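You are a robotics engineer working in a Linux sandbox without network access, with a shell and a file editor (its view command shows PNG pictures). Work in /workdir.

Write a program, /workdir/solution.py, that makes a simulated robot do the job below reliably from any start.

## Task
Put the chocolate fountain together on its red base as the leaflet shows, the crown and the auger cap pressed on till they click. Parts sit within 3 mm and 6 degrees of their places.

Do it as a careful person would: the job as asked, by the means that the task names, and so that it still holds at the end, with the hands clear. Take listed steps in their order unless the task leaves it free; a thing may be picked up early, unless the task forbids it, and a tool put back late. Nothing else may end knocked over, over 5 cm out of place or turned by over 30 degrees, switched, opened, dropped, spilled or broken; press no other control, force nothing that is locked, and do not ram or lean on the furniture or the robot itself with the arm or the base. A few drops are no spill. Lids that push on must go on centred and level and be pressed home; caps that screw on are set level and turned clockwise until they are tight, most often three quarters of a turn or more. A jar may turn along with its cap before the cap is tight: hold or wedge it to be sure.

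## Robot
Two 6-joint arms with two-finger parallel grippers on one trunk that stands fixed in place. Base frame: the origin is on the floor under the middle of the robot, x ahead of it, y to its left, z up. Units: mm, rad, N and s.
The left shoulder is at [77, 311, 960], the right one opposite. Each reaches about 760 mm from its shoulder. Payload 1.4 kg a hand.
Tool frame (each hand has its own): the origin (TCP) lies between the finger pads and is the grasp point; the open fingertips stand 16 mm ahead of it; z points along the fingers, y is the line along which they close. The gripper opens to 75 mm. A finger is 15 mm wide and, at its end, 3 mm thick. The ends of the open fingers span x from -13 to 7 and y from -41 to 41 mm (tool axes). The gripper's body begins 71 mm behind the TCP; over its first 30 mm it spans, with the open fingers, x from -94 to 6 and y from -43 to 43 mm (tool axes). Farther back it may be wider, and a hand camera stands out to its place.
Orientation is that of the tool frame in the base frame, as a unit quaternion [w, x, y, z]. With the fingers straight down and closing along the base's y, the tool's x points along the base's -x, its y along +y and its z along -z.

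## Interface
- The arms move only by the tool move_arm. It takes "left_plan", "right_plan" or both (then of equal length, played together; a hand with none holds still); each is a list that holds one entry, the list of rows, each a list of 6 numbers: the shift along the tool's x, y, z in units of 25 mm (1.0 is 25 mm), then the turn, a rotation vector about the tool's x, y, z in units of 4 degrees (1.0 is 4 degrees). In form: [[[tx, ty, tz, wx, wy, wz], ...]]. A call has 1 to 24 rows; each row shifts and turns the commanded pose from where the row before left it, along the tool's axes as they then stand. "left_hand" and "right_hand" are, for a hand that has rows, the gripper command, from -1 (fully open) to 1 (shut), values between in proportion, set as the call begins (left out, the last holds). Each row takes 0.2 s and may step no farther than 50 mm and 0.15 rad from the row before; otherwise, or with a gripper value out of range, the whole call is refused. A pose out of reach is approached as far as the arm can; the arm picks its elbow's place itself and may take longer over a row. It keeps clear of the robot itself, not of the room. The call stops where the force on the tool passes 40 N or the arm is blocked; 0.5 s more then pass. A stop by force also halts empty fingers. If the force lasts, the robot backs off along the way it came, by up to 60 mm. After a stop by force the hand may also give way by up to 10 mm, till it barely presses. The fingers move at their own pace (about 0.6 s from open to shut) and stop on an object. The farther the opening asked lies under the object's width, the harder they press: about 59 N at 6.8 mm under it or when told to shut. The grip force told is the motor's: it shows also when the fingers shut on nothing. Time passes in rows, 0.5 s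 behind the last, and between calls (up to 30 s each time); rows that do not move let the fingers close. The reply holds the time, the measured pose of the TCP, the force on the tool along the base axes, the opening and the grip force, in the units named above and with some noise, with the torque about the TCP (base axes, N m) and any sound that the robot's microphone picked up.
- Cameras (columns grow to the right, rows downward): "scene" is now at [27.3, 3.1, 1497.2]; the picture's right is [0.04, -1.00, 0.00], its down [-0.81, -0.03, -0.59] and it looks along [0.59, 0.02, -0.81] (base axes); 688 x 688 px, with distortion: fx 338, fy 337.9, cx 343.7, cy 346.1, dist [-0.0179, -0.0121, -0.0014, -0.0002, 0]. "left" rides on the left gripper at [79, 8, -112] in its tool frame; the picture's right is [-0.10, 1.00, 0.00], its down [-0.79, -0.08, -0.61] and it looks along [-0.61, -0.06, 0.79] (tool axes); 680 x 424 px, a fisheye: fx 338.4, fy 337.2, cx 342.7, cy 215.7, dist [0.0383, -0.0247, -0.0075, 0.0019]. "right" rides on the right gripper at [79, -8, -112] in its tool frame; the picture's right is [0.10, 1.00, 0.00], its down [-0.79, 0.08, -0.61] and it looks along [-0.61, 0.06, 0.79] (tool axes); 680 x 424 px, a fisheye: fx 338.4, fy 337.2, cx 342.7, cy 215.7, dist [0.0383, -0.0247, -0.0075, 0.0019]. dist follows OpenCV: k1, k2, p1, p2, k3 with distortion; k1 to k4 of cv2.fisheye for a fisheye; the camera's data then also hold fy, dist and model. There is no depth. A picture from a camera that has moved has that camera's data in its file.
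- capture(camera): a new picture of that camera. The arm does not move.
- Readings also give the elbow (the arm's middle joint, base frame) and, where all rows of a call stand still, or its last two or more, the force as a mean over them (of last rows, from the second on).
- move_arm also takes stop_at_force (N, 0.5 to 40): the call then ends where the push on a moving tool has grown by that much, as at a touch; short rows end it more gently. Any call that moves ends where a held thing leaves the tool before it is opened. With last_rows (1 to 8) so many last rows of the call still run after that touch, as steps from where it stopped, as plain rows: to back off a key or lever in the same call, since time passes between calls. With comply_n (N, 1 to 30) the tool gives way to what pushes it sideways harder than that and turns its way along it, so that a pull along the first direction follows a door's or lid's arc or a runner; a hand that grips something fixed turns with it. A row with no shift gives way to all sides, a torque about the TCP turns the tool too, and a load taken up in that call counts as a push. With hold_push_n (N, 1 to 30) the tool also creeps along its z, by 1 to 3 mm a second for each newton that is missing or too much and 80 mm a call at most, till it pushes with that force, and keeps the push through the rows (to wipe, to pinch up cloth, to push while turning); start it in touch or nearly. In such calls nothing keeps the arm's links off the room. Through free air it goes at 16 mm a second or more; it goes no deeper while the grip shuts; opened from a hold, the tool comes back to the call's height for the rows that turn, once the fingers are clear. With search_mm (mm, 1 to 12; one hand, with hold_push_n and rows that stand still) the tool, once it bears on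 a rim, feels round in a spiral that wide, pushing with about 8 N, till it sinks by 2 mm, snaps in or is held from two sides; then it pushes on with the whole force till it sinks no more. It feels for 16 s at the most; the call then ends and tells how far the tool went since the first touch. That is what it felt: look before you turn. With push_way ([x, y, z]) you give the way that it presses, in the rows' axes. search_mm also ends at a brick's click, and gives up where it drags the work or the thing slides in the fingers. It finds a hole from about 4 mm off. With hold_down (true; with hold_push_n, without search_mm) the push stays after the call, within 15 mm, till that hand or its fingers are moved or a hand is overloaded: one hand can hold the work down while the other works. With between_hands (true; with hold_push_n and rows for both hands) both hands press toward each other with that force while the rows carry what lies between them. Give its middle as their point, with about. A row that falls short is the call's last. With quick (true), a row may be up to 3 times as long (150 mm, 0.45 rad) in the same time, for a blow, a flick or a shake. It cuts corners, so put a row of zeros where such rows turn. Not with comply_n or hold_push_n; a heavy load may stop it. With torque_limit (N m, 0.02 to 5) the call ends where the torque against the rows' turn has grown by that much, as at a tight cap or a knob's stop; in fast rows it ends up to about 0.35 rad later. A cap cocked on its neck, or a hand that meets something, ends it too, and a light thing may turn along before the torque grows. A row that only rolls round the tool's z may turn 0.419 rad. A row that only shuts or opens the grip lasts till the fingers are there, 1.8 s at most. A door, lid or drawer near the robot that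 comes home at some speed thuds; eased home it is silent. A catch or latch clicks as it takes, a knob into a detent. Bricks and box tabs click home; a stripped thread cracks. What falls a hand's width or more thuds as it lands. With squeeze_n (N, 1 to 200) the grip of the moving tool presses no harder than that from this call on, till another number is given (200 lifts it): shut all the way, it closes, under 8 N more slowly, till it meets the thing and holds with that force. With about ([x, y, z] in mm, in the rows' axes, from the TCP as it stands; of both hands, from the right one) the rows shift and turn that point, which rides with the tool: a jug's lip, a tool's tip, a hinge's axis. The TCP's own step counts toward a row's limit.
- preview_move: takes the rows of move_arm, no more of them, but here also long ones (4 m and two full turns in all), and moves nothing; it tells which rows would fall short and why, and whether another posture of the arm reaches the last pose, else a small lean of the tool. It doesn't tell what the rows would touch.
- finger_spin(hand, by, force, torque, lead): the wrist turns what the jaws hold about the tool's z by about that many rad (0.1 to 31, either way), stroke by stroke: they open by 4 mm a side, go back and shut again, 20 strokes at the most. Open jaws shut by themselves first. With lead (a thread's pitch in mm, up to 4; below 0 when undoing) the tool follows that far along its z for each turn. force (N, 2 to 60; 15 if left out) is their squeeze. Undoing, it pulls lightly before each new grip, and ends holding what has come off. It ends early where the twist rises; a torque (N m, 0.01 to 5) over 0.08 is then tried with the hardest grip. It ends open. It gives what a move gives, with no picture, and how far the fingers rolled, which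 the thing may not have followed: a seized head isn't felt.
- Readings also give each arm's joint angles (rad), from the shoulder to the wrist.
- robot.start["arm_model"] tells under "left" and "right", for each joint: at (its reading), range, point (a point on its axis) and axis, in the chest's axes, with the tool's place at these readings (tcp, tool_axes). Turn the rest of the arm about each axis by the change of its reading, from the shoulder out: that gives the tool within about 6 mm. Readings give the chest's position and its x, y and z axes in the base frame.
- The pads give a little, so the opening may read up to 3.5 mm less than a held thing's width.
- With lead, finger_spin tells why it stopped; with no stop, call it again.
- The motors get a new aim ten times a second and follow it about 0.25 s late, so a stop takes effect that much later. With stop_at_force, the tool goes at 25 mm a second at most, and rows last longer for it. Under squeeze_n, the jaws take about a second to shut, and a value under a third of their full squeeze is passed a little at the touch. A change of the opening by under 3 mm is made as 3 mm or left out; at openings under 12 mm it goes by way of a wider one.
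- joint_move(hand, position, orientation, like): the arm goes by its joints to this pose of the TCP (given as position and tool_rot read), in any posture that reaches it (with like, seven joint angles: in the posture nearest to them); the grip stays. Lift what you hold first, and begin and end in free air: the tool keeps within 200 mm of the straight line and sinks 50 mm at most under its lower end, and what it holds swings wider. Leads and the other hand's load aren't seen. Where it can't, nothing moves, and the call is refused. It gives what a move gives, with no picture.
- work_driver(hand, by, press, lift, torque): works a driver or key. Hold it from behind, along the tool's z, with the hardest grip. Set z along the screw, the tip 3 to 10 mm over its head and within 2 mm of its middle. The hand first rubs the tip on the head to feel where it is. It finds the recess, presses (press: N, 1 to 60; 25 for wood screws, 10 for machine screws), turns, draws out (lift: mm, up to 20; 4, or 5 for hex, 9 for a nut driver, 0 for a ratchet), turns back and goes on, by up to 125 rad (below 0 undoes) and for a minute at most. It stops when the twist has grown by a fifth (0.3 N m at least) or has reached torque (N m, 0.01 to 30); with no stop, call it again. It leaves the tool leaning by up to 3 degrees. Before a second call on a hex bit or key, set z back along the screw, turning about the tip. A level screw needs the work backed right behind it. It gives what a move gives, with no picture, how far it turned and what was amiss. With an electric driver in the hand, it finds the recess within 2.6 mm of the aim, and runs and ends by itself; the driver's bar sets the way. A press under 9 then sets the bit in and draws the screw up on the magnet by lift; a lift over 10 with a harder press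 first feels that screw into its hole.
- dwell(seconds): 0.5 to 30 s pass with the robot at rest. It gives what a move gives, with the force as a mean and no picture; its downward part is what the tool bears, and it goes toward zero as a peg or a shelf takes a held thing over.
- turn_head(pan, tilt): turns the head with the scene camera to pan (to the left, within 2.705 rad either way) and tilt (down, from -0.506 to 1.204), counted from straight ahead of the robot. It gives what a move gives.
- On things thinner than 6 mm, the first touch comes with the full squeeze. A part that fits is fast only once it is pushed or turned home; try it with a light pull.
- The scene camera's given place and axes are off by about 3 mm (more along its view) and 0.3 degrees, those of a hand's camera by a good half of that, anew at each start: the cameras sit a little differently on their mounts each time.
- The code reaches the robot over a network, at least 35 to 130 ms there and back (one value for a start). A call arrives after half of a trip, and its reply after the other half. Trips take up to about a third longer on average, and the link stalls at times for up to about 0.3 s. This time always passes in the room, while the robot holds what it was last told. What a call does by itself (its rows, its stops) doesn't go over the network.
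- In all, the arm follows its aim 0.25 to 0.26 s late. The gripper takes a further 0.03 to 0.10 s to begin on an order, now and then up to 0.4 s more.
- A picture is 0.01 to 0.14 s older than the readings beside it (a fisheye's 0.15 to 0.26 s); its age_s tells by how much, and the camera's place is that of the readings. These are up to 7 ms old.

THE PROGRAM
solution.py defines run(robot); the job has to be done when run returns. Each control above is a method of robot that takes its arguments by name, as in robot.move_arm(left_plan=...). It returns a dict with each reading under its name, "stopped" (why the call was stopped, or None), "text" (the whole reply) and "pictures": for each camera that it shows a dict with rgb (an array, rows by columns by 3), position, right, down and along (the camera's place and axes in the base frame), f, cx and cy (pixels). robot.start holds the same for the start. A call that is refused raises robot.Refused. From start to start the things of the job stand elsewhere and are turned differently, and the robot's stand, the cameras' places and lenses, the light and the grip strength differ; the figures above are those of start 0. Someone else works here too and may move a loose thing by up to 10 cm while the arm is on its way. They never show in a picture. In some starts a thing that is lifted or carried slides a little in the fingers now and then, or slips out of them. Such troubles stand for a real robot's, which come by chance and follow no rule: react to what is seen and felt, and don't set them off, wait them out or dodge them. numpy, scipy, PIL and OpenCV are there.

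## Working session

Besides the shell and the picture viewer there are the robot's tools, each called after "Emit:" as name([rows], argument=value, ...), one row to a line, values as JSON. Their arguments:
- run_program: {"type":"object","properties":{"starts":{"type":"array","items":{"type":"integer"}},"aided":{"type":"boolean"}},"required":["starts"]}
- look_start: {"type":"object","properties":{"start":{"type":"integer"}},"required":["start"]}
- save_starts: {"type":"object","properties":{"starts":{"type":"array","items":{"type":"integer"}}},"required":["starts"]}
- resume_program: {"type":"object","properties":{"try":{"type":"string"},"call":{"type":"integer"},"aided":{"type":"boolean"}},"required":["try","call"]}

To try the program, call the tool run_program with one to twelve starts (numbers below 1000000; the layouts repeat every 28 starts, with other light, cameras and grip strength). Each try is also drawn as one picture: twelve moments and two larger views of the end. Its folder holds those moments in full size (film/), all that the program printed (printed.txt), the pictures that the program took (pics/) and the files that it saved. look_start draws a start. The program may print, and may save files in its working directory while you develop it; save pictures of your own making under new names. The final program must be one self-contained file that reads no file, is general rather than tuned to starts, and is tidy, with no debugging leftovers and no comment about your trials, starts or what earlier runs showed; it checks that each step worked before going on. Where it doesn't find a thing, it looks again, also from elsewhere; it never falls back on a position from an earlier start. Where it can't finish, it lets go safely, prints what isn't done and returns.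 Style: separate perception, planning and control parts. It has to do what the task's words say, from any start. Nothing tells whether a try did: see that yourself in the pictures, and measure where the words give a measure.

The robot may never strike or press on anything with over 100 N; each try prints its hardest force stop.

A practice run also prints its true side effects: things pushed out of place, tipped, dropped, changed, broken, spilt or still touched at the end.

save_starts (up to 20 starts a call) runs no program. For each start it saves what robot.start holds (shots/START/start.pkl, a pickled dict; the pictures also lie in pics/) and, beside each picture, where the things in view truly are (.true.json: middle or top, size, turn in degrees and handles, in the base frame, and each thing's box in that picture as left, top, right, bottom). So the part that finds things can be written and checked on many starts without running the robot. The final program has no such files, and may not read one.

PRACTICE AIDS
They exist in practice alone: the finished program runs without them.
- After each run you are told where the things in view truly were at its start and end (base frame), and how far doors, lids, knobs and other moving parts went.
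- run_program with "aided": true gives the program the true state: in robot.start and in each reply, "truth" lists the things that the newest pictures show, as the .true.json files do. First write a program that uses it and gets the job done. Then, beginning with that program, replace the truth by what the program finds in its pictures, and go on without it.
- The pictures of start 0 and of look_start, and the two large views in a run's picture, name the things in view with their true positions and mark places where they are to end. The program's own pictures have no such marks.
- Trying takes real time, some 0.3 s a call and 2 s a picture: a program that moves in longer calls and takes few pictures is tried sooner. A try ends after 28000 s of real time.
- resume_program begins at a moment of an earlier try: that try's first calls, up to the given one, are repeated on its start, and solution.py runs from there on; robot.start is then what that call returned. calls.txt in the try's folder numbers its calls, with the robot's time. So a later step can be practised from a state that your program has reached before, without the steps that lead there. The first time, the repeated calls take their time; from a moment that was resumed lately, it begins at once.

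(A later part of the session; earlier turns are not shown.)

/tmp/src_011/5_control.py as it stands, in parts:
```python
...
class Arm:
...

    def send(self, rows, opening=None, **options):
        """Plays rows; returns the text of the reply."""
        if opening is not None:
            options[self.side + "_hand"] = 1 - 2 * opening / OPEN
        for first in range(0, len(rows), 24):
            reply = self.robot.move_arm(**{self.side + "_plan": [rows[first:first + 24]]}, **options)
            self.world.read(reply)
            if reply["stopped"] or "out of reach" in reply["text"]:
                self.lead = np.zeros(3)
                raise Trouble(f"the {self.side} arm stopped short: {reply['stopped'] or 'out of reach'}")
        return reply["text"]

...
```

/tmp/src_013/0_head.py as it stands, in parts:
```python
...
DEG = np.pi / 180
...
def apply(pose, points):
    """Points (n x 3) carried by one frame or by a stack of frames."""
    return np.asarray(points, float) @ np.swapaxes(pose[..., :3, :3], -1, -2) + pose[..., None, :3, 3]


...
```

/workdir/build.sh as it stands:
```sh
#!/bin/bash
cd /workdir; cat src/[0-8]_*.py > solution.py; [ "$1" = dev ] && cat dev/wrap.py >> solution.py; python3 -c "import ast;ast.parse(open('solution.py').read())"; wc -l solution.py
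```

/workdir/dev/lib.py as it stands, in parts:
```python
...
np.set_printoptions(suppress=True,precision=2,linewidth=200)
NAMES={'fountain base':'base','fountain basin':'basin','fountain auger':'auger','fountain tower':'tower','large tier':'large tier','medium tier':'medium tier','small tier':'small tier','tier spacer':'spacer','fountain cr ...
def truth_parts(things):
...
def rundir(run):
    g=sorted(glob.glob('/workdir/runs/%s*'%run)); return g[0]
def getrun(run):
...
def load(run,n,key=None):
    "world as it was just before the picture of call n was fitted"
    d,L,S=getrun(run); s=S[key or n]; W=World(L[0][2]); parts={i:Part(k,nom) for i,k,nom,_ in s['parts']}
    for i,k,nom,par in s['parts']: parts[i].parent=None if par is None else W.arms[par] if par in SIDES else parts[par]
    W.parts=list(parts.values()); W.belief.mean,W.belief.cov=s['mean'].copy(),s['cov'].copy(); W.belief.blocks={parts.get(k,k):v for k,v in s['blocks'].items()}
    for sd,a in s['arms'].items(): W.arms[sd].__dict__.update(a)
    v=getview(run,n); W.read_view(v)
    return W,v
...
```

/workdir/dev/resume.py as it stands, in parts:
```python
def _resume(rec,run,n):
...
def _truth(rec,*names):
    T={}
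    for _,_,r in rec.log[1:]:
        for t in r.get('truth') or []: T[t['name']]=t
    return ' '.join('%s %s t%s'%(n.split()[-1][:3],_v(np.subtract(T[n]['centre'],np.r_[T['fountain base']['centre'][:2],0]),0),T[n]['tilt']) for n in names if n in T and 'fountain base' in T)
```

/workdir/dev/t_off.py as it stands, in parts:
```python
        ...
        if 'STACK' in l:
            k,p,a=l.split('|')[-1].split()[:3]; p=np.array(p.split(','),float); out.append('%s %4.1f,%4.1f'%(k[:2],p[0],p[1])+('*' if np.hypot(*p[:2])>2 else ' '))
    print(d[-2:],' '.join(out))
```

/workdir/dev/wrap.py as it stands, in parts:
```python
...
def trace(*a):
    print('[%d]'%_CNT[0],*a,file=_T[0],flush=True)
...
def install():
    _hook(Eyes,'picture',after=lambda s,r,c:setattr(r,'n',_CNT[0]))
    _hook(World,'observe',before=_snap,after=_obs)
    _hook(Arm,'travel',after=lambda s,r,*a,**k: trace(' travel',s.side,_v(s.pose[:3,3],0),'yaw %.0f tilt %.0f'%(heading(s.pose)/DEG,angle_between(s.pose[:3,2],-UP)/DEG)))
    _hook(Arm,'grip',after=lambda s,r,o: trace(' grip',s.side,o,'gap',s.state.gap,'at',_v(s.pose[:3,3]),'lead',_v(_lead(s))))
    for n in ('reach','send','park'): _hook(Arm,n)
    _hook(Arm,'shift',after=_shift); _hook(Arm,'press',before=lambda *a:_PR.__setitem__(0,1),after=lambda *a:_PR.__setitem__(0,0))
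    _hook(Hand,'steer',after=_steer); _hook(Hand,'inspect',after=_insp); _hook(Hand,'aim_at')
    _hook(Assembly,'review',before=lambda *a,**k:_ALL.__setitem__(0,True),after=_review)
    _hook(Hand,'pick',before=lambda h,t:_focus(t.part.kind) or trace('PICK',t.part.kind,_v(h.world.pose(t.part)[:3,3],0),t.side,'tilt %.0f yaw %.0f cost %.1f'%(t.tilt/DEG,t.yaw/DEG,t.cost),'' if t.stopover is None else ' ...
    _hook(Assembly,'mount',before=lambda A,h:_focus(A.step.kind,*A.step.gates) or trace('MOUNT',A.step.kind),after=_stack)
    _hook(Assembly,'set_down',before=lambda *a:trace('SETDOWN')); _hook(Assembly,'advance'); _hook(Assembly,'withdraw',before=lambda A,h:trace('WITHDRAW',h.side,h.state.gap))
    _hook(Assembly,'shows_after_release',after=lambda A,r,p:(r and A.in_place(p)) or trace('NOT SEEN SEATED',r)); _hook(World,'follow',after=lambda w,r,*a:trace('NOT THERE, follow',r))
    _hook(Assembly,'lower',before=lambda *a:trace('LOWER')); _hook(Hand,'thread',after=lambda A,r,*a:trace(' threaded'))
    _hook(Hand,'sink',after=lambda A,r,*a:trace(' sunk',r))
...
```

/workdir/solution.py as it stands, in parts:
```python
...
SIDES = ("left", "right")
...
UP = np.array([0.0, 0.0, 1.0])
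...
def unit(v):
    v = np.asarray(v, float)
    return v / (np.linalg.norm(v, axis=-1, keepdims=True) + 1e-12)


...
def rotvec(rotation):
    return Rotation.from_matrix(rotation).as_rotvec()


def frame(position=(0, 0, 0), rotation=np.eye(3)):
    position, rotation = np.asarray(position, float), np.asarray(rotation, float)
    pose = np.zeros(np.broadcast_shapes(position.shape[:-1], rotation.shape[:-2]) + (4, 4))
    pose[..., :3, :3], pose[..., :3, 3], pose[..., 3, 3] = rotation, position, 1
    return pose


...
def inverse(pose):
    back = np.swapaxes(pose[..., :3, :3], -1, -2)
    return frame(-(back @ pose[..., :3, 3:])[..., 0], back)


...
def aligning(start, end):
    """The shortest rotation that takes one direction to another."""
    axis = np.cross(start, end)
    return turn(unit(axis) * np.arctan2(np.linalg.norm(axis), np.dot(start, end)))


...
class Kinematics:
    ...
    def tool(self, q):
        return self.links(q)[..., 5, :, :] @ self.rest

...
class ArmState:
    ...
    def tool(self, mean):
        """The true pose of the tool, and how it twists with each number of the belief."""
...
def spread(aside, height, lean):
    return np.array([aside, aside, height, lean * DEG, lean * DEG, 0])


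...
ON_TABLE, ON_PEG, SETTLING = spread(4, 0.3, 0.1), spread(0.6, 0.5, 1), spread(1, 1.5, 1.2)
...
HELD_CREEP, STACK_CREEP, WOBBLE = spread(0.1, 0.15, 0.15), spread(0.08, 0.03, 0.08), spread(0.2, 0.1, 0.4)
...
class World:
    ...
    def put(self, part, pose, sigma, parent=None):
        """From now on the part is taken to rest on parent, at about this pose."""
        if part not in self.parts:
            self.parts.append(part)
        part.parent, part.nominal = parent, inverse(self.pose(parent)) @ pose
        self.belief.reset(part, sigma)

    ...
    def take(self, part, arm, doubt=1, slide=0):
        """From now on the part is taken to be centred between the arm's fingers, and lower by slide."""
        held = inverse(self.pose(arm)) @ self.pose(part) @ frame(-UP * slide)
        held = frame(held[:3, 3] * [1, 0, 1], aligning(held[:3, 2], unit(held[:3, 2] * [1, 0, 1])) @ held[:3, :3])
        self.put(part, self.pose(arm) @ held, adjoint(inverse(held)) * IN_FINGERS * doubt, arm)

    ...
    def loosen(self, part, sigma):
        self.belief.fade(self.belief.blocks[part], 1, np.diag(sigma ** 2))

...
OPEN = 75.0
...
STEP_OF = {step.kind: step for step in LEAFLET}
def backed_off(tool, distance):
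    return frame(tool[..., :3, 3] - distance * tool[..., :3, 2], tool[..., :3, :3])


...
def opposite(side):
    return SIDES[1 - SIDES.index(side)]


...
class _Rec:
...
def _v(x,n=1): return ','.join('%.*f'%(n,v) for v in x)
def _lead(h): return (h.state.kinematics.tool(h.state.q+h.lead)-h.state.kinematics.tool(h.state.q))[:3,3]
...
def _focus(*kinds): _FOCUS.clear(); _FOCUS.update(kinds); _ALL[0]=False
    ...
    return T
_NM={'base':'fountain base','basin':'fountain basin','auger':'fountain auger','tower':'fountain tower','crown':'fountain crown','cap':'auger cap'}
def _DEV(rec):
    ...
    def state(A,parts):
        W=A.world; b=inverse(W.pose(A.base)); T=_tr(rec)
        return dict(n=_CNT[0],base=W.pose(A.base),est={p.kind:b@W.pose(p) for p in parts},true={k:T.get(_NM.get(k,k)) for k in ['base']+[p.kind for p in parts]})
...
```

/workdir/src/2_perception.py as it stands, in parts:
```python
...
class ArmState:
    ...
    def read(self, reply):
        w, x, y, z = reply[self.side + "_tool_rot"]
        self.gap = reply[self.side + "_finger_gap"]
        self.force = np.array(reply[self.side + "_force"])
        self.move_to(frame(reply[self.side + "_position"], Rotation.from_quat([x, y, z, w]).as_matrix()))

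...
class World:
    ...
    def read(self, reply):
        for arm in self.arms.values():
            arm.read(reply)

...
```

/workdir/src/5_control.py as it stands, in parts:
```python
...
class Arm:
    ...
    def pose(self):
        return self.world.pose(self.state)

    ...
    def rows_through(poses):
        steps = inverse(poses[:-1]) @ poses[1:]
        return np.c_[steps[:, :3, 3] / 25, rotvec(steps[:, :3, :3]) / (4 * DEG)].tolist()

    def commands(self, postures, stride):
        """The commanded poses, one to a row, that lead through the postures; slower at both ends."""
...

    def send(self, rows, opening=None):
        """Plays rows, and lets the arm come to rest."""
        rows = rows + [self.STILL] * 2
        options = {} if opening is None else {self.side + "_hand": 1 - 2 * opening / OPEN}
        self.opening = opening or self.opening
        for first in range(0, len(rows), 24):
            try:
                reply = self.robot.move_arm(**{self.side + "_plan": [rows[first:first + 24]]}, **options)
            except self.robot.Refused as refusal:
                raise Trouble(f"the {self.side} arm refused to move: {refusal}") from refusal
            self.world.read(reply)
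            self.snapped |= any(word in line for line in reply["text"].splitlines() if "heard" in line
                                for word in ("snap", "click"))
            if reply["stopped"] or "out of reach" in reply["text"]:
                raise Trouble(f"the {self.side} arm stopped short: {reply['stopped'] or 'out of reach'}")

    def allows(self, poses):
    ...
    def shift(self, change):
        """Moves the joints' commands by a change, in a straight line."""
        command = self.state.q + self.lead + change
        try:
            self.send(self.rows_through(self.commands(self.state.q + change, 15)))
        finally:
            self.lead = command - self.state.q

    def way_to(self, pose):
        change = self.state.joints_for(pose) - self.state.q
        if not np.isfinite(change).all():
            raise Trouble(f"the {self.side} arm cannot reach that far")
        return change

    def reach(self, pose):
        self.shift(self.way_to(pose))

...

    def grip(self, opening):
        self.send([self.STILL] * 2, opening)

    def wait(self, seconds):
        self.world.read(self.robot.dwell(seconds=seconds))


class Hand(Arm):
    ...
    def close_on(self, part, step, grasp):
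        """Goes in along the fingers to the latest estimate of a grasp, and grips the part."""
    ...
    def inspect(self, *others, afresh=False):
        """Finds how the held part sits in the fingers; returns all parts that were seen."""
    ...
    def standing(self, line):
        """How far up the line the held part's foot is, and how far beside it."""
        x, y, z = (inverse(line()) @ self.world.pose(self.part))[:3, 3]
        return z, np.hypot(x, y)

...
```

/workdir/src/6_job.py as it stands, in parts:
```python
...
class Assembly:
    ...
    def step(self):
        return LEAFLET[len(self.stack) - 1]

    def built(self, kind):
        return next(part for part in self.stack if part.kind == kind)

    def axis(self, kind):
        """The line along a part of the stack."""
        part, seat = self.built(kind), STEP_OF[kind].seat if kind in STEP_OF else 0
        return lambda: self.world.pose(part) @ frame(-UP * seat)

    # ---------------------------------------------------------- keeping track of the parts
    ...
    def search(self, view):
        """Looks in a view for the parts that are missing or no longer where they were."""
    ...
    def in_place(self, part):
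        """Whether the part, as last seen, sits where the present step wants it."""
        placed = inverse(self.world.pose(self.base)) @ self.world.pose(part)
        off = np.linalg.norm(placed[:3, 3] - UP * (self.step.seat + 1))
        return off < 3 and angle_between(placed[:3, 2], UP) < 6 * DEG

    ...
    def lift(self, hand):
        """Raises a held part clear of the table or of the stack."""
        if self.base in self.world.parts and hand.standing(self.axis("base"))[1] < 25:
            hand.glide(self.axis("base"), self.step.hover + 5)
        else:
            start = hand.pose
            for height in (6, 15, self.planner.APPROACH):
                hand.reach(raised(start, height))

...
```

```bash
cd /workdir/dev; cat > t_cap.py <<'E'
from lib import *
def toff(st,k):
    t=st['true']; return np.subtract(t[k]['centre'][:2],t['base']['centre'][:2]) if t.get(k) else np.full(2,np.nan)
def eoff(st,k,h): return apply(st['est'][k],[[0,0,h]])[0,:2]
MID={'basin':15,'auger':79,'tower':67,'large tier':13,'medium tier':13,'small tier':13,'crown':12,'cap':12}
B={k:[] for k in MID}
for d in sorted(glob.glob('/workdir/runs/%s*'%sys.argv[1])):
    if not os.path.exists(d+'/exp.pkl'): continue
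    E=pickle.load(open(d+'/exp.pkl','rb')); s=''
    for e in E:
        if e[0]=='mounted' and e[1] in MID: B[e[1]].append(toff(e[2],e[1])-eoff(e[2],e[1],MID[e[1]]))
    T=[e[1] for e in E if e[0]=='trial']
    print(d[-2:],'yaw %.0f'%(T[0]['yaw']/DEG),'crown est',eoff(T[-1]['late'],'crown',12).round(1),'true',toff(T[-1]['late'],'crown'),'base lean',(T[-1]['late']['base'][:2,2]/DEG).round(2),'cap bias',np.mean([toff(t['late'],'cap')-eoff(t['late'],'cap',12) for t in T],0).round(1))
    for t in T:
        f=lambda v:'%4.1f,%4.1f'%tuple(v)
        print('    L' if t['lift'] else '     ','aim',f(t['aim']),'held',f(t['held']['est']['cap'][:2,3]),'h %.1f'%t['held']['est']['cap'][2,3],'ln',f(t['held']['est']['cap'][:2,2]/DEG),'first',f(eoff(t['first'],'cap',12)),'late',f(eoff(t['late'],'cap',12)),'true %d,%d'%tuple(toff(t['late'],'cap')),'FELL' if t['late']['true']['cap']['tilt']>=1 else '')
for k,b in B.items(): print(k,np.nanmean(b,0).round(1),np.nanstd(b,0).round(1))
E
python3 t_cap.py 020
```

```text
30 yaw 60 crown est [-0.7 -0.1] true [1. 1.] base lean [0.28 0.27] cap bias [1. 1.]
      aim  0.0, 0.0 held  2.5, 6.7 h 325.7 ln -5.8,-5.0 first  1.2, 2.4 late  1.6, 2.0 true 2,3 FELL
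      aim -1.0,-0.3 held -2.1, 0.9 h 221.5 ln -0.4,-0.4 first -0.5,-0.6 late -0.5,-0.6 true 0,0 
    L aim -0.8, 1.1 held -0.8, 1.1 h 224.3 ln -0.2, 0.2 first  0.6, 2.3 late  0.6, 2.3 true 2,3 FELL
      aim -2.2,-0.3 held -2.5,-0.3 h 219.6 ln -0.4, 0.2 first  0.5, 1.9 late  0.6, 2.0 true 2,3 FELL
    L aim -0.5, 0.2 held -0.2, 0.2 h 219.3 ln  0.0, 0.9 first  1.0, 1.8 late  1.0, 1.9 true 2,3 FELL
      aim  0.2,-0.6 held -0.1,-0.3 h 220.1 ln -0.3,-0.0 first  1.5, 0.8 late  1.5, 0.8 true 3,2 FELL
    L aim -0.9,-1.4 held -1.8,-1.1 h 220.0 ln -0.2, 0.3 first  1.3, 1.7 late  1.4, 1.7 true 2,3 FELL
      aim  0.3, 1.1 held -0.1, 1.3 h 219.5 ln  0.0, 0.2 first -0.1, 1.7 late -0.2, 1.9 true 1,3 FELL
    L aim -0.1,-0.4 held  0.2,-0.6 h 219.5 ln -0.4, 0.4 first  1.8, 0.7 late  1.8, 0.7 true 3,2 FELL
33 yaw -47 crown est [-0.3  0.4] true [1. 0.] base lean [0.19 0.14] cap bias [ 1.3 -0.4]
      aim  0.0, 0.0 held -0.6,-0.3 h 219.2 ln  0.2,-0.3 first -1.1, 0.6 late -1.1, 0.6 true 0,0 
      aim -1.1,-0.6 held -0.9,-0.2 h 218.8 ln -0.4,-0.4 first -1.1,-0.0 late -1.1,-0.2 true 0,-1 
    L aim  0.1, 0.1 held  0.4, 0.3 h 225.1 ln -0.5, 0.3 first  2.3, 2.1 late  2.2, 2.1 true 4,2 FELL
      aim -1.1,-0.8 held -0.8,-0.6 h 221.1 ln -0.3,-0.4 first -0.4, 0.6 late -0.5, 0.5 true 1,0 
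    L aim -0.1, 0.2 held  0.2, 0.3 h 222.0 ln  0.1,-0.3 first  2.5, 1.2 late  2.5, 1.2 true 4,1 FELL
      aim -1.0,-1.0 held -0.7,-1.0 h 219.2 ln -0.5,-0.3 first -1.0, 0.1 late -0.9, 0.1 true 0,0 
    L aim -1.7, 0.2 held -1.4, 0.5 h 222.8 ln -0.4,-0.4 first -1.5, 0.2 late -1.5, 0.2 true 0,0 
      aim  0.1,-0.8 held  0.2,-0.7 h 219.0 ln -0.5,-0.4 first -1.0,-0.4 late -1.2,-0.4 true 0,-1 
    L aim -0.4,-1.4 held  0.1,-1.3 h 221.2 ln -0.3,-0.4 first -0.4, 0.2 late -0.6, 0.3 true 1,0 
34 yaw 48 crown est [-0.   0.2] true [0. 1.] base lean [ 0.04 -0.05] cap bias [0.8 1.1]
      aim  0.0, 0.0 held -0.8, 0.0 h 219.0 ln  0.2,-0.2 first  0.7, 2.9 late  0.8, 2.9 true 1,3 FELL
      aim  0.3,-1.2 held  0.1,-0.8 h 218.7 ln  0.2,-0.3 first  0.7, 2.8 late  0.8, 2.7 true 1,3 FELL
    L aim -2.2,-0.2 held -2.0, 0.2 h 229.2 ln -0.4,-0.3 first -2.1, 0.2 late -2.1, 0.2 true 0,3 FELL
35 yaw -36 crown est [ 0.1 -0.4] true [2. 0.] base lean [0.28 0.06] cap bias [1.3 0.5]
      aim  0.0, 0.0 held -0.2,-0.6 h 219.4 ln  0.5,-0.5 first  3.2,-1.4 late  3.3,-1.5 true 3,-1 FELL
      aim -1.3,-0.2 held -1.1, 0.4 h 219.1 ln -0.3, 0.3 first  3.1,-1.3 late  3.2,-1.3 true 4,-1 FELL
    L aim -0.1, 0.7 held  0.1, 0.8 h 222.3 ln  0.4,-0.4 first  3.4,-0.1 late  3.5,-0.1 true 5,0 FELL
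      aim -1.4,-1.1 held -1.6,-1.1 h 219.7 ln -0.5,-0.2 first -1.0,-0.5 late -1.1,-0.6 true 0,0 
    L aim -0.6,-1.2 held -0.4,-1.1 h 223.1 ln -0.2,-0.6 first -1.2,-0.3 late -1.2,-0.3 true 0,0 
      aim -0.7,-1.4 held -0.6,-1.2 h 220.8 ln -0.4,-0.3 first  2.9, 0.4 late  2.9, 0.4 true 5,1 FELL
    L aim -1.2,-0.5 held -1.0,-0.3 h 223.3 ln -0.1,-0.6 first  1.6,-1.2 late  1.7,-1.2 true 3,-1 FELL
      aim -0.7,-0.3 held -0.6,-0.1 h 219.1 ln  0.1,-0.0 first  0.4, 2.2 late  0.4, 2.2 true 2,3 FELL
    L aim -0.8, 0.3 held -0.9,-0.1 h 221.2 ln -0.4,-0.2 first  2.5, 0.2 late  2.6, 0.2 true 5,1 FELL
36 yaw 59 crown est [-0.3 -0.1] true [1. 0.] base lean [0.13 0.22] cap bias [1.2 0.1]
      aim  0.0, 0.0 held -0.5,-0.4 h 219.1 ln  0.3, 0.6 first -1.0, 0.0 late -1.0,-0.0 true 0,0 
      aim -1.6,-0.3 held -1.4,-0.3 h 220.7 ln -0.3,-0.2 first -1.2,-0.8 late -1.2,-0.7 true 0,-1 
    L aim  0.7,-0.1 held  0.4, 0.1 h 219.9 ln  0.2, 0.2 first -1.4,-0.5 late -1.5,-0.6 true 0,-1 
      aim  0.3, 0.1 held  0.2, 0.1 h 222.5 ln  0.1, 0.1 first -1.1,-0.1 late -1.1,-0.2 true 0,0 
    L aim -0.2,-0.3 held -0.1,-0.2 h 222.1 ln  0.3, 0.1 first -1.3,-0.9 late -1.4,-0.8 true 0,-1 
      aim -0.9, 0.4 held -0.8, 0.6 h 219.6 ln -0.7, 0.1 first -0.9,-0.2 late -0.9,-0.2 true 0,0 
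    L aim -1.5, 0.2 held -1.2, 0.3 h 219.0 ln  0.0,-0.1 first -1.4,-0.7 late -1.4,-0.7 true 0,0 
      aim -0.6,-0.7 held -0.5,-0.3 h 219.0 ln  0.3, 0.2 first -0.9,-0.2 late -0.9,-0.3 true 0,0 
    L aim -1.0,-1.7 held -1.0,-1.3 h 226.6 ln  0.2,-0.4 first -3.0,-4.4 late -1.2,-0.7 true 0,0 
39 yaw 60 crown est [-0.3 -1.2] true [1. 0.] base lean [0.31 0.28] cap bias [1.4 1.5]
      aim  0.0, 0.0 held -0.3,-0.4 h 220.1 ln -0.3,-0.0 first -1.2,-1.9 late -1.2,-1.8 true -1,0 
      aim -1.9,-0.6 held -1.5,-0.9 h 226.4 ln -0.5, 0.4 first -2.6,-5.3 late  0.9,-0.5 true 2,1 FELL
    L aim -0.5,-0.3 held -0.4,-0.8 h 223.2 ln  0.0, 0.0 first  2.5,-1.5 late  2.5,-1.6 true 4,0 FELL
      aim -0.2,-0.2 held -0.3, 0.1 h 219.3 ln -0.1,-0.3 first  2.1,-2.8 late  2.1,-2.7 true 4,-1 FELL
    L aim -0.8, 0.4 held -0.5, 0.3 h 220.8 ln -0.3, 0.4 first  2.7,-1.4 late  2.7,-1.4 true 4,0 FELL
      aim  0.1,-0.1 held  0.0,-0.1 h 219.1 ln -0.4,-0.3 first -0.7,-1.6 late -1.0,-1.5 true 1,0 
    L aim -0.7,-1.5 held -0.6,-1.4 h 219.3 ln -0.4,-0.4 first -1.2,-1.6 late -1.1,-1.6 true 0,0 
      aim -0.0,-0.5 held -0.2,-0.2 h 220.2 ln -0.2,-0.2 first  2.6,-1.0 late  2.7,-1.1 true 4,0 FELL
    L aim -0.8,-0.5 held -0.8,-0.8 h 219.5 ln -0.2, 0.3 first -1.5,-1.1 late -1.7,-1.0 true 0,0 
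41 yaw 60 crown est [-0.6 -0.3] true [0. 0.] base lean [0.09 0.26] cap bias [0.3 0.9]
      aim  0.0, 0.0 held  0.1,-0.5 h 218.9 ln  0.4,-0.4 first -0.0,-0.7 late -0.0,-0.6 true 0,0 
      aim  0.1,-0.1 held  0.2,-0.1 h 219.4 ln  0.1,-0.2 first -0.7,-0.9 late -0.7,-0.8 true -1,-1 
    L aim -1.7, 0.5 held -1.6, 0.7 h 223.3 ln -0.3, 0.3 first -0.4,-0.8 late -0.6,-0.8 true 0,-1 
      aim -0.8, 0.7 held -0.6, 0.6 h 222.8 ln -0.2,-0.1 first -0.7,-1.0 late -0.9,-0.8 true 0,-1 
    L aim -0.8,-0.9 held -0.5,-1.3 h 224.5 ln  0.3,-0.1 first -0.5,-1.3 late -0.5,-1.3 true 0,4 FELL
      aim -0.4,-0.9 held -0.7,-0.8 h 219.2 ln  0.1,-0.1 first -0.2,-0.7 late -0.2,-0.7 true 0,0 
    L aim -1.6,-0.7 held -1.5,-0.9 h 222.5 ln -0.1,-0.3 first -0.9, 3.1 late -1.0, 3.2 true -1,4 FELL
      aim -0.8, 0.9 held -0.7, 1.0 h 219.1 ln  0.3, 0.3 first -1.1, 3.2 late -1.1, 3.2 true -1,4 FELL
    L aim -1.2, 0.4 held -0.9, 0.3 h 223.2 ln  0.1, 0.1 first -0.7,-0.8 late -0.9,-0.7 true 0,0 
42 yaw 54 crown est [-0.  0.] true [1. 1.] base lean [0.25 0.14] cap bias [1.  0.2]
      aim  0.0, 0.0 held -0.1,-0.1 h 219.0 ln  0.1,-0.0 first  1.5,-1.1 late  1.4,-1.3 true 2,-1 FELL
      aim  0.6,-2.4 held  0.5,-2.5 h 219.6 ln  0.3,-0.5 first  1.9,-0.5 late  2.1,-0.6 true 3,0 FELL
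    L aim -1.7, 0.1 held -1.4, 0.3 h 228.7 ln -0.6, 0.1 first -1.5, 0.3 late -1.5, 0.3 true 0,0 
49 yaw -47 crown est [-0.8  0.2] true [0. 1.] base lean [0.01 0.21] cap bias [0.8 0.5]
      aim  0.0, 0.0 held -0.0,-0.4 h 219.2 ln  0.1,-0.2 first -0.9, 0.3 late -1.0, 0.4 true 0,1 
      aim -0.6,-1.1 held -0.8,-0.9 h 219.8 ln -0.3,-0.4 first -2.4, 2.3 late -2.6, 2.2 true -2,3 FELL
    L aim  0.1,-0.4 held  0.2,-0.2 h 221.0 ln  0.6,-0.7 first -0.6,-0.4 late -0.7,-0.4 true 0,0 
      aim  0.7, 0.9 held  0.5, 1.1 h 219.1 ln  0.1,-0.5 first -2.8,-0.5 late -2.9,-0.5 true -2,0 FELL
    L aim -1.5,-0.3 held -1.8,-0.0 h 221.7 ln  0.2,-0.8 first -0.5, 0.1 late -0.6, 0.2 true 0,0 
      aim -0.5,-0.9 held -0.4,-0.8 h 219.0 ln  0.2,-0.5 first -2.7, 1.9 late -2.9, 1.9 true -2,3 FELL
    L aim -1.2,-0.2 held -1.1, 0.3 h 221.9 ln -0.1,-0.3 first -1.1,-0.0 late -1.1,-0.2 true 0,0 
      aim -1.3,-0.9 held -1.4,-1.1 h 221.4 ln -0.3,-0.3 first -0.5,-0.1 late -0.7,-0.2 true 0,0 
    L aim -0.4,-0.2 held -0.5,-0.3 h 221.8 ln  0.3,-0.8 first -1.1,-0.3 late -1.0,-0.4 true 0,0 
basin [0.1 0.4] [0.4 0.4]
auger [0.  0.1] [0.5 0.5]
tower [-0.2  0.4] [0.5 0.5]
large tier [-0.   0.2] [0.4 0.5]
medium tier [0.5 0. ] [0.3 0.5]
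small tier [0.5 0.2] [0.6 0.6]
crown [0.6 0.4] [0.7 0.6]
cap [0.8 0.2] [0.6 0.8]
```

```bash
cd /workdir; for s in 30 35; do grep -n "STACK\|grip" runs/020_start$s/trace.txt | grep -B2 "cap " | head -3 | cut -c1-120; done; python3 - <<'E'
import pickle
for s in (30,35):
    S=pickle.load(open('/workdir/runs/020_start%d/snap.pkl'%s,'rb'))
    import re
    t=open('/workdir/runs/020_start%d/trace.txt'%s).read(); n=int(re.findall(r'\[(\d+)\] STACK.*\| cap',t)[0])
    print(s,n,[k for k in S if isinstance(k,int) and n-16<k<=n])
    i=t.index('[%d] STACK'%n); print(t[i-1100:i])
E
```

```text
467:[646]  grip right 0 gap 20.9 at 604.6,-59.6,751.4 lead 0.5,-1.7,-1.3
505:[676]  grip right 38.0 gap 37.9 at 518.6,87.4,1074.8 lead -12.2,-20.8,-96.3
513:[679] STACK base 518.8,87.9,729.7 | sml 0.0,0.2,169.0 0.9 | cro -0.1,-0.1,197.0 0.8 | cap 0.7,2.9,219.6 0.8 t=937
487:[640]  grip left 0 gap 20.6 at 397.4,8.7,752.1 lead -1.0,1.5,1.8
528:[677]  grip left 38.0 gap 37.6 at 539.7,135.1,970.8 lead -6.2,4.1,-5.0
531:[680] STACK base 542.7,132.6,729.7 | sml 0.5,-0.2,169.0 0.8 | cro 0.7,-0.3,196.9 0.5 | cap 0.8,0.1,219.7 0.3 t=988
30 679 [673, 674, 678, 679]
the commanded pose is now the measured one']
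[671] TROUBLE in send : the right arm stopped short: stopped in row 4 (right hand): the arm was blocked; the commanded pose is now the measured one
[672]    !! move_arm None ['stops so far: 1']
[672]   push 0.0 part 525.3,101.0,1024.5 ln -8.2,-8.9 lead -2.9,-9.9,-68.4 F 0.8,0.5,-0.1
[674]    see ri cap:54
[674]    see le !aug:26 !cap:21
[674]   held 13.2,0.2,16.7,48.3 gap 20.9 at 525.9,101.2,1024.5
[675]    !! move_arm None ['stops so far: 1']
[675]   push 0.0 part 522.1,94.5,1055.4 ln -5.7,-5.0 lead -11.6,-20.3,-96.7 F -3.3,-0.5,-3.2
[675]   steer 0.0 h=325.7 off 2.5,6.7 ln -5.8,-5.0 stall 30.9 lead -11.6,-20.3,-96.7 F -3,-0,-3
[675] TROUBLE in reach : the right arm cannot reach that far
[676]    !! move_arm None ['stops so far: 1']
[676]  grip right 38.0 gap 37.9 at 518.6,87.4,1074.8 lead -12.2,-20.8,-96.3
[677]    !! move_arm None ['stops so far: 1']
[677]   push 0.0 part 0.0,0.0,0.0 ln 0.0,0.0 lead -6.2,-9.2,-79.3 F 3.1,1.6,1.4
[679]    see le !cap:35
[679]    see ri 
[679]    see le cap:100
[679]    see ri 
[679] NOT SEEN SEATED True

35 680 [670, 671, 675, 676, 679, 680]
.4 F -1,0,-0
[665]   push 3 part 540.9,134.8,950.1 ln 0.8,-0.6 lead -16.5,5.3,-24.2 F -0.7,-0.2,2.0
[666]   push 6 part 541.6,135.0,950.0 ln 0.7,-0.7 lead -28.3,10.1,-41.0 F 0.2,0.3,5.8
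[667]   push 9 part 542.2,134.7,949.9 ln 0.4,-0.5 lead -41.4,14.6,-56.7 F 0.0,-0.2,9.3
[668]    !! move_arm None ['heard: snap']
[668]   push 12 part 541.6,134.1,949.1 ln 0.6,-0.3 lead -54.4,19.6,-70.2 F 1.1,0.0,10.9
[669]   push 0.0 part 542.3,134.0,948.2 ln 0.5,-0.4 lead -7.6,3.7,-4.6 F -2.3,0.3,-0.6
[671]    see le cap:92
[671]    see ri cap:79
[671]   held 14.0,-0.0,17.5,48.3 gap 20.6 at 542.5,132.6,948.9
[672]   steer 0.0 h=219.5 off -1.0,-1.1 ln 0.4,-0.4 stall 0.3 lead -7.2,2.9,-4.9 F 0,-2,-0
[673]   steer 0.0 h=219.4 off -0.8,-0.9 ln 0.4,-0.5 stall 0.3 lead -6.4,3.8,-4.9 F -1,0,-1
[674]   steer 0.0 h=219.5 off -0.2,-0.3 ln 0.6,-0.5 stall 0.3 lead -6.2,4.1,-5.0 F -1,-0,-1
[676]    see le cap:89
[676]    see ri cap:75
[676]   held 14.0,-0.1,17.5,48.1 gap 20.6 at 542.9,132.7,949.1
[677]  grip left 38.0 gap 37.6 at 539.7,135.1,970.8 lead -6.2,4.1,-5.0
[680]    see le cap:77
[680]    see ri !cap:42
```

```bash
cd /workdir; grep -A22 "^\[66[2]\]" runs/020_start30/trace.txt | cut -c1-190 | head -18; python3 - <<'E'
import pickle,numpy as np
np.set_printoptions(suppress=True,precision=2,linewidth=200)
L=pickle.load(open('/workdir/runs/020_start30/log.pkl','rb'))
for n in range(666,673):
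    nm,kw,r=L[n]; print(n,nm,np.array(kw['right_plan'][0])[:,:3].sum(0)*25,np.array(kw['right_plan'][0])[:,3:].sum(0)*4,len(kw['right_plan'][0]),r['right_position'],r['right_joint angles'],r['right_force'],r['time'])
E
grep -l "was blocked" runs/*/trace.txt
```

```text
[662]   steer 2.8 h=227.4 off -0.1,0.5 ln 0.3,0.6 stall 1.9 lead 0.7,0.7,2.7 F 0,-1,-0
[663]   steer 1.9 h=220.4 off 0.4,1.3 ln 0.0,0.1 stall 0.0 lead 0.3,-0.4,7.4 F 3,2,1
[663]  threaded
[664]   steer 4.0 h=220.1 off 0.1,1.0 ln -0.3,-0.1 stall 3.7 lead 0.1,-0.9,3.8 F 2,1,1
[665]   steer 4.0 h=220.0 off 0.3,1.5 ln -0.8,-0.5 stall 7.6 lead -0.5,-1.5,-0.2 F 5,3,3
[665]  sunk True
[666]   steer -5.6 h=224.5 off -3.3,0.0 ln 0.2,-0.2 stall 6.5 lead 2.3,-1.0,1.2 F -2,-2,-1
[667]   push 3 part 516.7,86.5,950.9 ln 0.9,0.4 lead -5.1,-6.0,-17.2 F -0.3,-0.8,2.4
[668]   push 6 part 517.4,87.1,951.2 ln 0.7,0.2 lead -13.5,-12.8,-36.8 F -0.3,-0.2,4.1
[669]   push 9 part 518.3,87.5,951.0 ln 0.2,-0.2 lead -22.2,-20.8,-55.2 F 0.7,0.9,7.6
[670]   push 12 part 516.5,86.5,951.1 ln 0.6,0.2 lead -30.6,-27.8,-72.2 F -1.4,-1.5,10.0
[671]    !! move_arm stopped in row 4 (right hand): the arm was blocked; the commanded pose is now the measured one ['heard: snap', 'stops so far: 1', 'stopped in row 4 (right hand): the arm
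[671] TROUBLE in send : the right arm stopped short: stopped in row 4 (right hand): the arm was blocked; the commanded pose is now the measured one
[672]    !! move_arm None ['stops so far: 1']
[672]   push 0.0 part 525.3,101.0,1024.5 ln -8.2,-8.9 lead -2.9,-9.9,-68.4 F 0.8,0.5,-0.1
[674]    see ri cap:54
[674]    see le !aug:26 !cap:21
[674]   held 13.2,0.2,16.7,48.3 gap 20.9 at 525.9,101.2,1024.5
666 move_arm [-3.71 -0.47 -4.49] [-0.13  0.55  0.21] 3 [512.8, 83.9, 983.8] [0.63, 0.728, 0.0, 1.019, 0.56, 1.251, -0.202] [-2.0, -1.7, -0.7] 874.7
667 move_arm [24.34  0.56  8.86] [-0.35  4.09  1.26] 5 [513.4, 82.3, 978.1] [0.628, 0.742, 0.0, 1.007, 0.576, 1.253, -0.206] [-0.3, -0.8, 2.4] 876.3
668 move_arm [21.59  1.27  7.82] [-0.31  3.61  1.15] 5 [513.8, 82.7, 977.0] [0.628, 0.744, 0.0, 1.011, 0.571, 1.255, -0.208] [-0.3, -0.2, 4.1] 877.9
669 move_arm [21.7   1.24  7.73] [-0.29  3.75  1.16] 5 [513.5, 83.4, 975.5] [0.63, 0.733, 0.0, 1.037, 0.545, 1.255, -0.204] [0.7, 0.9, 7.6] 879.4
670 move_arm [21.47  1.49  7.41] [-0.45  4.19  1.17] 5 [511.6, 82.3, 973.9] [0.63, 0.738, 0.0, 1.026, 0.567, 1.255, -0.208] [-1.4, -1.5, 10.0] 881.0
671 move_arm [20.07  0.81  8.31] [-0.28  3.81  1.13] 4 [514.2, 85.5, 977.7] [0.63, 0.738, 0.0, 1.023, 0.55, 1.253, -0.208] [0.8, 0.0, 0.0] 882.9
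672 move_arm [-106.66   -4.15  -43.79] [  1.69 -19.45  -5.88] 11 [518.0, 92.8, 1053.4] [0.625, 0.604, 0.0, 1.093, 0.393, 1.215, -0.188] [0.8, 0.5, -0.1] 885.7
runs/020_start30/trace.txt
```

```bash
cd /workdir/dev; cat > t_snap.py <<'E'
from lib import *
import re
out={'crown':[],'cap':[]}
for d in sorted(glob.glob('/workdir/runs/01[458]*')+glob.glob('/workdir/runs/02*')):
    if not os.path.exists(d+'/trace.txt'): continue
    T=open(d+'/trace.txt').read().split('\n'); kind=None; prev=None
    for i,l in enumerate(T):
        if 'MOUNT' in l: kind=l.split()[-1]
        if ' push ' in l: prev=l
        if 'snap' in l and '!!' in l and kind in out:
            l2=T[i+1] if ' push ' in T[i+1] else prev
            m=re.search(r'push (\S+) .*lead (\S+) F (\S+)',l2 or '')
            if m: out[kind].append('%s:%s/%.0f/%.0f'%(d[-2:],m[1],np.linalg.norm(np.array(m[2].split(','),float)),float(m[3].split(',')[2])))
for k,v in out.items(): print(k,' '.join(v))
E
python3 t_snap.py
```

```text
crown 29:9/77/10 32:9/78/9 45:9/73/7 30:9/76/8 33:12/87/10 34:9/79/10 35:9/71/7 36:9/77/8 39:9/78/9 41:12/91/10 46:12/88/10 49:9/67/8 52:9/70/10 54:9/73/7 37:12/91/10 38:9/76/7 40:9/75/8 42:12/92/11 43:12/98/10 44:9/75/8 46:9/66/9 47:9/71/9 49:9/77/9 50:12/81/10 51:9/70/8 53:9/80/10 30:9/80/8 33:9/70/9 34:9/77/8 35:9/70/9 36:9/72/10 39:9/73/9 41:12/90/10 42:6/51/5 49:9/66/9
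cap 29:12/93/10 32:12/86/11 45:12/91/12 30:12/89/10 33:12/89/11 34:9/68/11 35:9/65/9 36:12/96/11 39:12/87/8 41:12/84/12 49:12/83/11 52:12/85/11 54:9/72/9 37:12/89/12 38:12/95/12 40:9/66/8 42:12/91/10 43:9/76/8 44:12/98/11 46:12/90/11 47:12/83/11 49:12/82/10 50:12/80/11 51:12/93/11 53:12/97/12 30:12/83/10 33:12/90/12 34:12/88/11 35:12/91/11 36:9/83/10 39:9/70/8 41:12/86/13 42:12/95/12 49:12/80/13
```

```bash
cd /workdir; python3 - <<'E'
p='src/5_control.py'; s=open(p).read()
s=s.replace('''    def send(self, rows, opening=None):
        """Plays rows, and lets the arm come to rest."""
        rows = rows + [self.STILL] * 2
        options = {} if opening is None else {self.side + "_hand": 1 - 2 * opening / OPEN}
        self.opening = opening or self.opening
''','''    def send(self, rows, opening=None, **options):
        """Plays rows, and lets the arm come to rest."""
        rows = rows + [self.STILL] * 2
        if opening is not None:
            options[self.side + "_hand"] = 1 - 2 * opening / OPEN
        self.opening = opening or self.opening
''')
s=s.replace('''            if reply["stopped"] or "out of reach" in reply["text"]:
''','''            if reply["stopped"] or "out of reach" in reply["text"]:
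                self.lead = np.zeros(6)     # the robot has dropped its command
''')
s=s.replace('''        try:
            self.send(self.rows_through(self.commands(self.state.q + change, 15)))
        finally:
            self.lead = command - self.state.q
''','''        self.send(self.rows_through(self.commands(self.state.q + change, 15)))
        self.lead = command - self.state.q
''')
s=s.replace('''    def grip(self, opening):
        self.send([self.STILL] * 2, opening)
''','''    def grip(self, opening, **options):
        self.send([self.STILL] * 2, opening, **options)
''')
open(p,'w').write(s)
p='src/6_job.py'; s=open(p).read()
s=s.replace('''    def axis(self, kind):
        """The line along a part of the stack."""
        part, seat = self.built(kind), STEP_OF[kind].seat if kind in STEP_OF else 0
        return lambda: self.world.pose(part) @ frame(-UP * seat)
''','''    def plumb(self):
        """The upright line through the middle of the base."""
        return frame(apply(self.world.pose(self.base), [UP * 45])[0] - UP * 45)

    def axis(self, kind):
        """The line along a part of the stack."""
        if kind == "base":
            return self.plumb
        return lambda: self.world.pose(self.built(kind)) @ frame(-UP * STEP_OF[kind].seat)
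''')
s=s.replace('self.axis("base")','self.plumb').replace('placed = inverse(self.world.pose(self.base)) @','placed = inverse(self.plumb()) @')
open(p,'w').write(s)
E
grep -n "out of reach" runs/0*/trace.txt | grep '!!' | head -3 | cut -c1-300
cat > dev/x3.py <<'E'
def _DEV(rec):
    A=_resume(rec,RUN,SNAP); W=A.world; part=A.loose[0]; step=A.step; _focus('cap','crown')
    hand=A.hands[SIDE]; other=opposite(hand.side); rot=hand.pose[:3,:3]
    held=W.held(part) if hand.part else inverse(hand.pose)@W.pose(part)
    if not hand.part: held=frame([13.2,0,18],held[:3,:3])
    def watch(afresh=False):
        for o in A.stack: W.loosen(o,STACK_CREEP)
        hand.inspect(other)
    off=lambda: (inverse(A.plumb())@W.pose(part))[:3,3]
    def look():
        W.loosen(part,spread(2,0.3,1.5))
        for o in A.stack: W.loosen(o,STACK_CREEP)
        return ('' if part in A.eyes.look(*SIDES) else '?')+_v(off()[:2])
    def centre(aim,tol,looks):
        line=lambda: A.plumb()@frame((*aim,0))
        for _ in range(looks):
            watch()
            if hand.standing(line)[1]<tol: break
            for _ in range(3):
                p=W.pose(part)[:3,3]; pivot=apply(A.plumb(),[UP*80])[0]; goal=apply(line(),[UP*218.9])[0]
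                hand.reach(frame(goal,aligning(p-pivot,goal-pivot))@frame(-p)@hand.pose); trace('  rock',_v(off()),'lead',_v(_lead(hand)))
                if hand.standing(line)[1]<0.7*tol: break
    def regrip(): hand.close_on(part,step,lambda: frame(W.pose(part)[:3,3]-rot@held[:3,3],rot)); hand.inspect(afresh=True)
    if not hand.part: look(); regrip()
    fell=False
    for k in range(16):
        soft,stage=k%2,(k//2)%2
        if not fell:
            far=unit((inverse(A.plumb())@W.pose(A.built('crown')))[:2,3])*3
            centre(far,1,2); W.put(part,W.pose(part),SETTLING,A.base); hand.grip(30); look(); hand.grip(0); W.take(part,hand.state); hand.inspect(afresh=True)
        if soft: hand.grip(0,squeeze_n=3)
        n0=_CNT[0]; centre((0,0),0.5,6); s='soft %d stage %d n %d held %s gap %.1f'%(soft,stage,_CNT[0]-n0,_v(off()),hand.state.gap)
        start=hand.pose; W.put(part,W.pose(part),SETTLING,A.base)
        if stage: hand.grip(24); hand.wait(1); s+=' gap %.1f %s'%(hand.state.gap,look())
        hand.grip(step.opening); s+=' open '+look(); hand.grip(step.opening,squeeze_n=200); hand.reach(backed_off(start,40)); hand.wait(3); s+=' late '+look()
        fell=np.hypot(*off()[:2])>1.8; trace('RESULT',s,'|',_truth(rec,'auger cap'),'FELL'*fell)
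        regrip()
    centre((0,0),0.7,2); pose=hand.pose; q0=hand.state.q+hand.lead
    try:
        for f in np.r_[3,6,9,np.arange(10,20,0.5)]:
            spring=(f-hand.state.push)*hand.state.levers/hand.STIFFNESS; hand.state.push=f; hand.shift(0.3*hand.way_to(pose)-spring)
            K=hand.state.kinematics; trace('PRESS',f,'lead %.0f mm %.1f deg'%(np.linalg.norm(_lead(hand)),np.linalg.norm(rotvec(K.tool(hand.state.q+hand.lead)[:3,:3]@K.tool(hand.state.q)[:3,:3].T))/DEG),'joints',_v(hand.lead,2),'F',_v(hand.state.force))
    except Trouble as e: trace('PRESS',e)
    hand.state.push=0
E
./build.sh dev; (cat dev/resume.py; echo "RUN,SNAP,SIDE='020_start35',675,'left'"; cat dev/x3.py) >> solution.py
```

```text
2041 solution.py
```

Emit:
resume_program(try="020_start35", call=676, aided=true)

```text
start 35: the program ran to its end; ended at 897 s after 22 calls; force stops 0; side effects: none; picture: runs/021_start35/film.png
truly, at the start (base frame, mm): fountain base middle [546.0, 128.0, 772.0], turned -94.0 degrees; fountain basin middle [580.0, 318.0, 745.0], turned -90.0 degrees; fountain auger middle [611.0, -127.0, 819.0], turned -76.0 degrees; fountain tower middle [348.0, 14.0, 797.0], turned -24.0 degrees; large tier middle [404.0, 371.0, 743.0], turned 95.0 degrees; tier spacer middle [431.0, 265.0, 738.0], turned -159.0 degrees; medium tier middle [500.0, -35.0, 743.0], turned 113.0 degrees; tier spacer middle [412.0, 140.0, 738.0], turned 84.0 degrees; small tier middle [375.0, -100.0, 743.0], turned 100.0 degrees; fountain crown middle [341.0, 237.0, 742.0], turned -159.0 degrees; auger cap middle [405.0, 3.0, 742.0], turned 90.0 degrees; pump spring middle [400.0, 483.0, 768.0], turned -90.0 degrees; valve ball middle [400.0, 543.0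, 749.0], turned -90.0 degrees; small parts board middle [400.0, 513.0, 742.0], turned -90.0 degrees; pump plunger middle [510.0, 463.0, 774.0], turned -90.0 degrees; sauce crock middle [510.0, 673.0, 782.0], turned -90.0 degrees
truly, at the end (base frame, mm): fountain base middle [546.0, 128.0, 772.0], turned -94.0 degrees; fountain basin middle [547.0, 128.0, 803.0], turned -89.0 degrees; fountain auger middle [546.0, 128.0, 881.0], turned -53.0 degrees; large tier middle [547.0, 128.0, 849.0], turned 24.0 degrees; medium tier middle [547.0, 128.0, 880.0], turned 78.0 degrees; small tier middle [547.0, 128.0, 912.0], turned 113.0 degrees; fountain crown middle [548.0, 128.0, 938.0], turned 110.0 degrees; auger cap middle [546.0, 128.0, 961.0], turned 96.0 degrees; leaflet middle [784.0, 134.0, 863.0], turned -91.0 degrees; peg stand middle [609.0, -127.0, 741.0], turned -76.0 degrees; pump barrel middle [600.0, 463.0, 794.0], turned -90.0 degrees; pump plunger middle [510.0, 463.0, 774.0], turned -90.0 degrees; pump spring middle [400.0, 483.0, 768.0], turned -90.0 degrees
s+=' late '+look()
                                                 ~~~~~~~~~^^^^^^^^^^^^^^^^^^^^^^^^^^^^
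  File "solution.py", line 1987, in g
    if after: after(self,r,*a,**k)
              ~~~~~^^^^^^^^^^^^^^^
TypeError: install.<locals>.<lambda>() got an unexpected keyword argument 'squeeze_n'

wall 42 cpu 3
```

```bash
cd /workdir; sed -i "s/_hook(Arm,'grip',after=lambda s,r,o:/_hook(Arm,'grip',after=lambda s,r,o,**k:/" dev/wrap.py; ./build.sh dev; (cat dev/resume.py; echo "RUN,SNAP,SIDE='020_start35',675,'left'"; cat dev/x3.py) >> solution.py
```

```text
2041 solution.py
```

Emit:
resume_program(try="020_start35", call=676, aided=true)

```text
start 35: the program ran to its end; ended at 903 s after 26 calls; force stops 0; side effects: none; picture: runs/022_start35/film.png
truly, at the start (base frame, mm): fountain base middle [546.0, 128.0, 772.0], turned -94.0 degrees; fountain basin middle [580.0, 318.0, 745.0], turned -90.0 degrees; fountain auger middle [611.0, -127.0, 819.0], turned -76.0 degrees; fountain tower middle [348.0, 14.0, 797.0], turned -24.0 degrees; large tier middle [404.0, 371.0, 743.0], turned 95.0 degrees; tier spacer middle [431.0, 265.0, 738.0], turned -159.0 degrees; medium tier middle [500.0, -35.0, 743.0], turned 113.0 degrees; tier spacer middle [412.0, 140.0, 738.0], turned 84.0 degrees; small tier middle [375.0, -100.0, 743.0], turned 100.0 degrees; fountain crown middle [341.0, 237.0, 742.0], turned -159.0 degrees; auger cap middle [405.0, 3.0, 742.0], turned 90.0 degrees; pump spring middle [400.0, 483.0, 768.0], turned -90.0 degrees; valve ball middle [400.0, 543.0, 749.0], turned -90.0 degrees; small parts board middle [400.0, 513.0, 742.0], turned -90.0 degrees; pump plunger middle [510.0, 463.0, 774.0], turned -90.0 degrees; sauce crock middle [510.0, 673.0, 782.0], turned -90.0 degrees
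truly, at the end (base frame, mm): fountain base middle [547.0, 128.0, 772.0], turned -94.0 degrees; fountain basin middle [547.0, 128.0, 803.0], turned -89.0 degrees; fountain auger middle [546.0, 128.0, 881.0], turned -53.0 degrees; fountain tower middle [548.0, 128.0, 869.0], turned 10.0 degrees; large tier middle [547.0, 128.0, 849.0], turned 24.0 degrees; medium tier middle [547.0, 128.0, 880.0], turned 77.0 degrees; small tier middle [547.0, 128.0, 912.0], turned 113.0 degrees; fountain crown middle [548.0, 128.0, 938.0], turned 110.0 degrees; auger cap middle [546.0, 128.0, 961.0], turned 96.0 degrees; leaflet middle [784.0, 134.0, 863.0], turned -91.0 degrees; peg stand middle [609.0, -127.0, 741.0], turned -76.0 degrees; pump barrel middle [600.0, 463.0, 794.0], turned -90.0 degrees; pump plunger middle [510.0, 463.0, 774.0], turned -90.0 degrees; pump spring middle [400.0, 483.0, 768.0], turned -90.0 degrees
~^^^^^
  File "solution.py", line 2102, in _DEV
    fell=np.hypot(*off()[:2])>1.8; trace('RESULT',s,'|',_truth(rec,'auger cap'),'FELL'*fell)
                                                                                ~~~~~~^~~~~
TypeError: can't multiply sequence by non-int of type 'numpy.bool'

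wall 49 cpu 3
```

```bash
cd /workdir; grep -h "RESULT\|PRESS\|!!" runs/022*/trace.txt | cut -c1-170
```

```text
    fell=np.hypot(*off()[:2])>1.8; trace('RESULT',s,'|',_truth(rec,'auger cap'),'FELL'*fell)
```

```bash
cd /workdir; sed -i "s/'FELL'\*fell/'FELL'*int(fell)/" dev/x3.py; ./build.sh dev; (cat dev/resume.py; echo "RUN,SNAP,SIDE='020_start35',675,'left'"; cat dev/x3.py) >> solution.py
```

```text
2041 solution.py
```

Emit:
resume_program(try="020_start35", call=676, aided=true)

```text
start 35: the program ran to its end; ended at 1578 s after 728 calls; force stops 0; side effects: fountain cap is still touched; picture: runs/023_start35/film.png
truly, at the start (base frame, mm): fountain base middle [546.0, 128.0, 772.0], turned -94.0 degrees; fountain basin middle [580.0, 318.0, 745.0], turned -90.0 degrees; fountain auger middle [611.0, -127.0, 819.0], turned -76.0 degrees; fountain tower middle [348.0, 14.0, 797.0], turned -24.0 degrees; large tier middle [404.0, 371.0, 743.0], turned 95.0 degrees; tier spacer middle [431.0, 265.0, 738.0], turned -159.0 degrees; medium tier middle [500.0, -35.0, 743.0], turned 113.0 degrees; tier spacer middle [412.0, 140.0, 738.0], turned 84.0 degrees; small tier middle [375.0, -100.0, 743.0], turned 100.0 degrees; fountain crown middle [341.0, 237.0, 742.0], turned -159.0 degrees; auger cap middle [405.0, 3.0, 742.0], turned 90.0 degrees; pump spring middle [400.0, 483.0, 768.0], turned -90.0 degrees; valve ball middle [400.0, 543.0, 749.0], turned -90.0 degrees; small parts board middle [400.0, 513.0, 742.0], turned -90.0 degrees; pump plunger middle [510.0, 463.0, 774.0], turned -90.0 degrees; sauce crock middle [510.0, 673.0, 782.0], turned -90.0 degrees
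truly, at the end (base frame, mm): fountain base middle [547.0, 128.0, 772.0], turned -94.0 degrees; fountain basin middle [547.0, 128.0, 803.0], turned -89.0 degrees; fountain auger middle [549.0, 127.0, 881.0], turned -53.0 degrees; fountain tower middle [548.0, 128.0, 869.0], turned 10.0 degrees; large tier middle [547.0, 128.0, 850.0], turned 24.0 degrees; medium tier middle [547.0, 128.0, 881.0], turned 78.0 degrees; small tier middle [547.0, 128.0, 912.0], turned 112.0 degrees; fountain crown middle [548.0, 128.0, 938.0], turned 110.0 degrees; auger cap middle [551.0, 126.0, 961.0], turned 97.0 degrees; leaflet middle [784.0, 134.0, 863.0], turned -91.0 degrees; peg stand middle [609.0, -127.0, 741.0], turned -76.0 degrees; pump barrel middle [600.0, 463.0, 794.0], turned -90.0 degrees; pump plunger middle [510.0, 463.0, 774.0], turned -90.0 degrees; pump spring middle [400.0, 483.0, 768.0], turned -90.0 degrees
wall 1296 cpu 48
```

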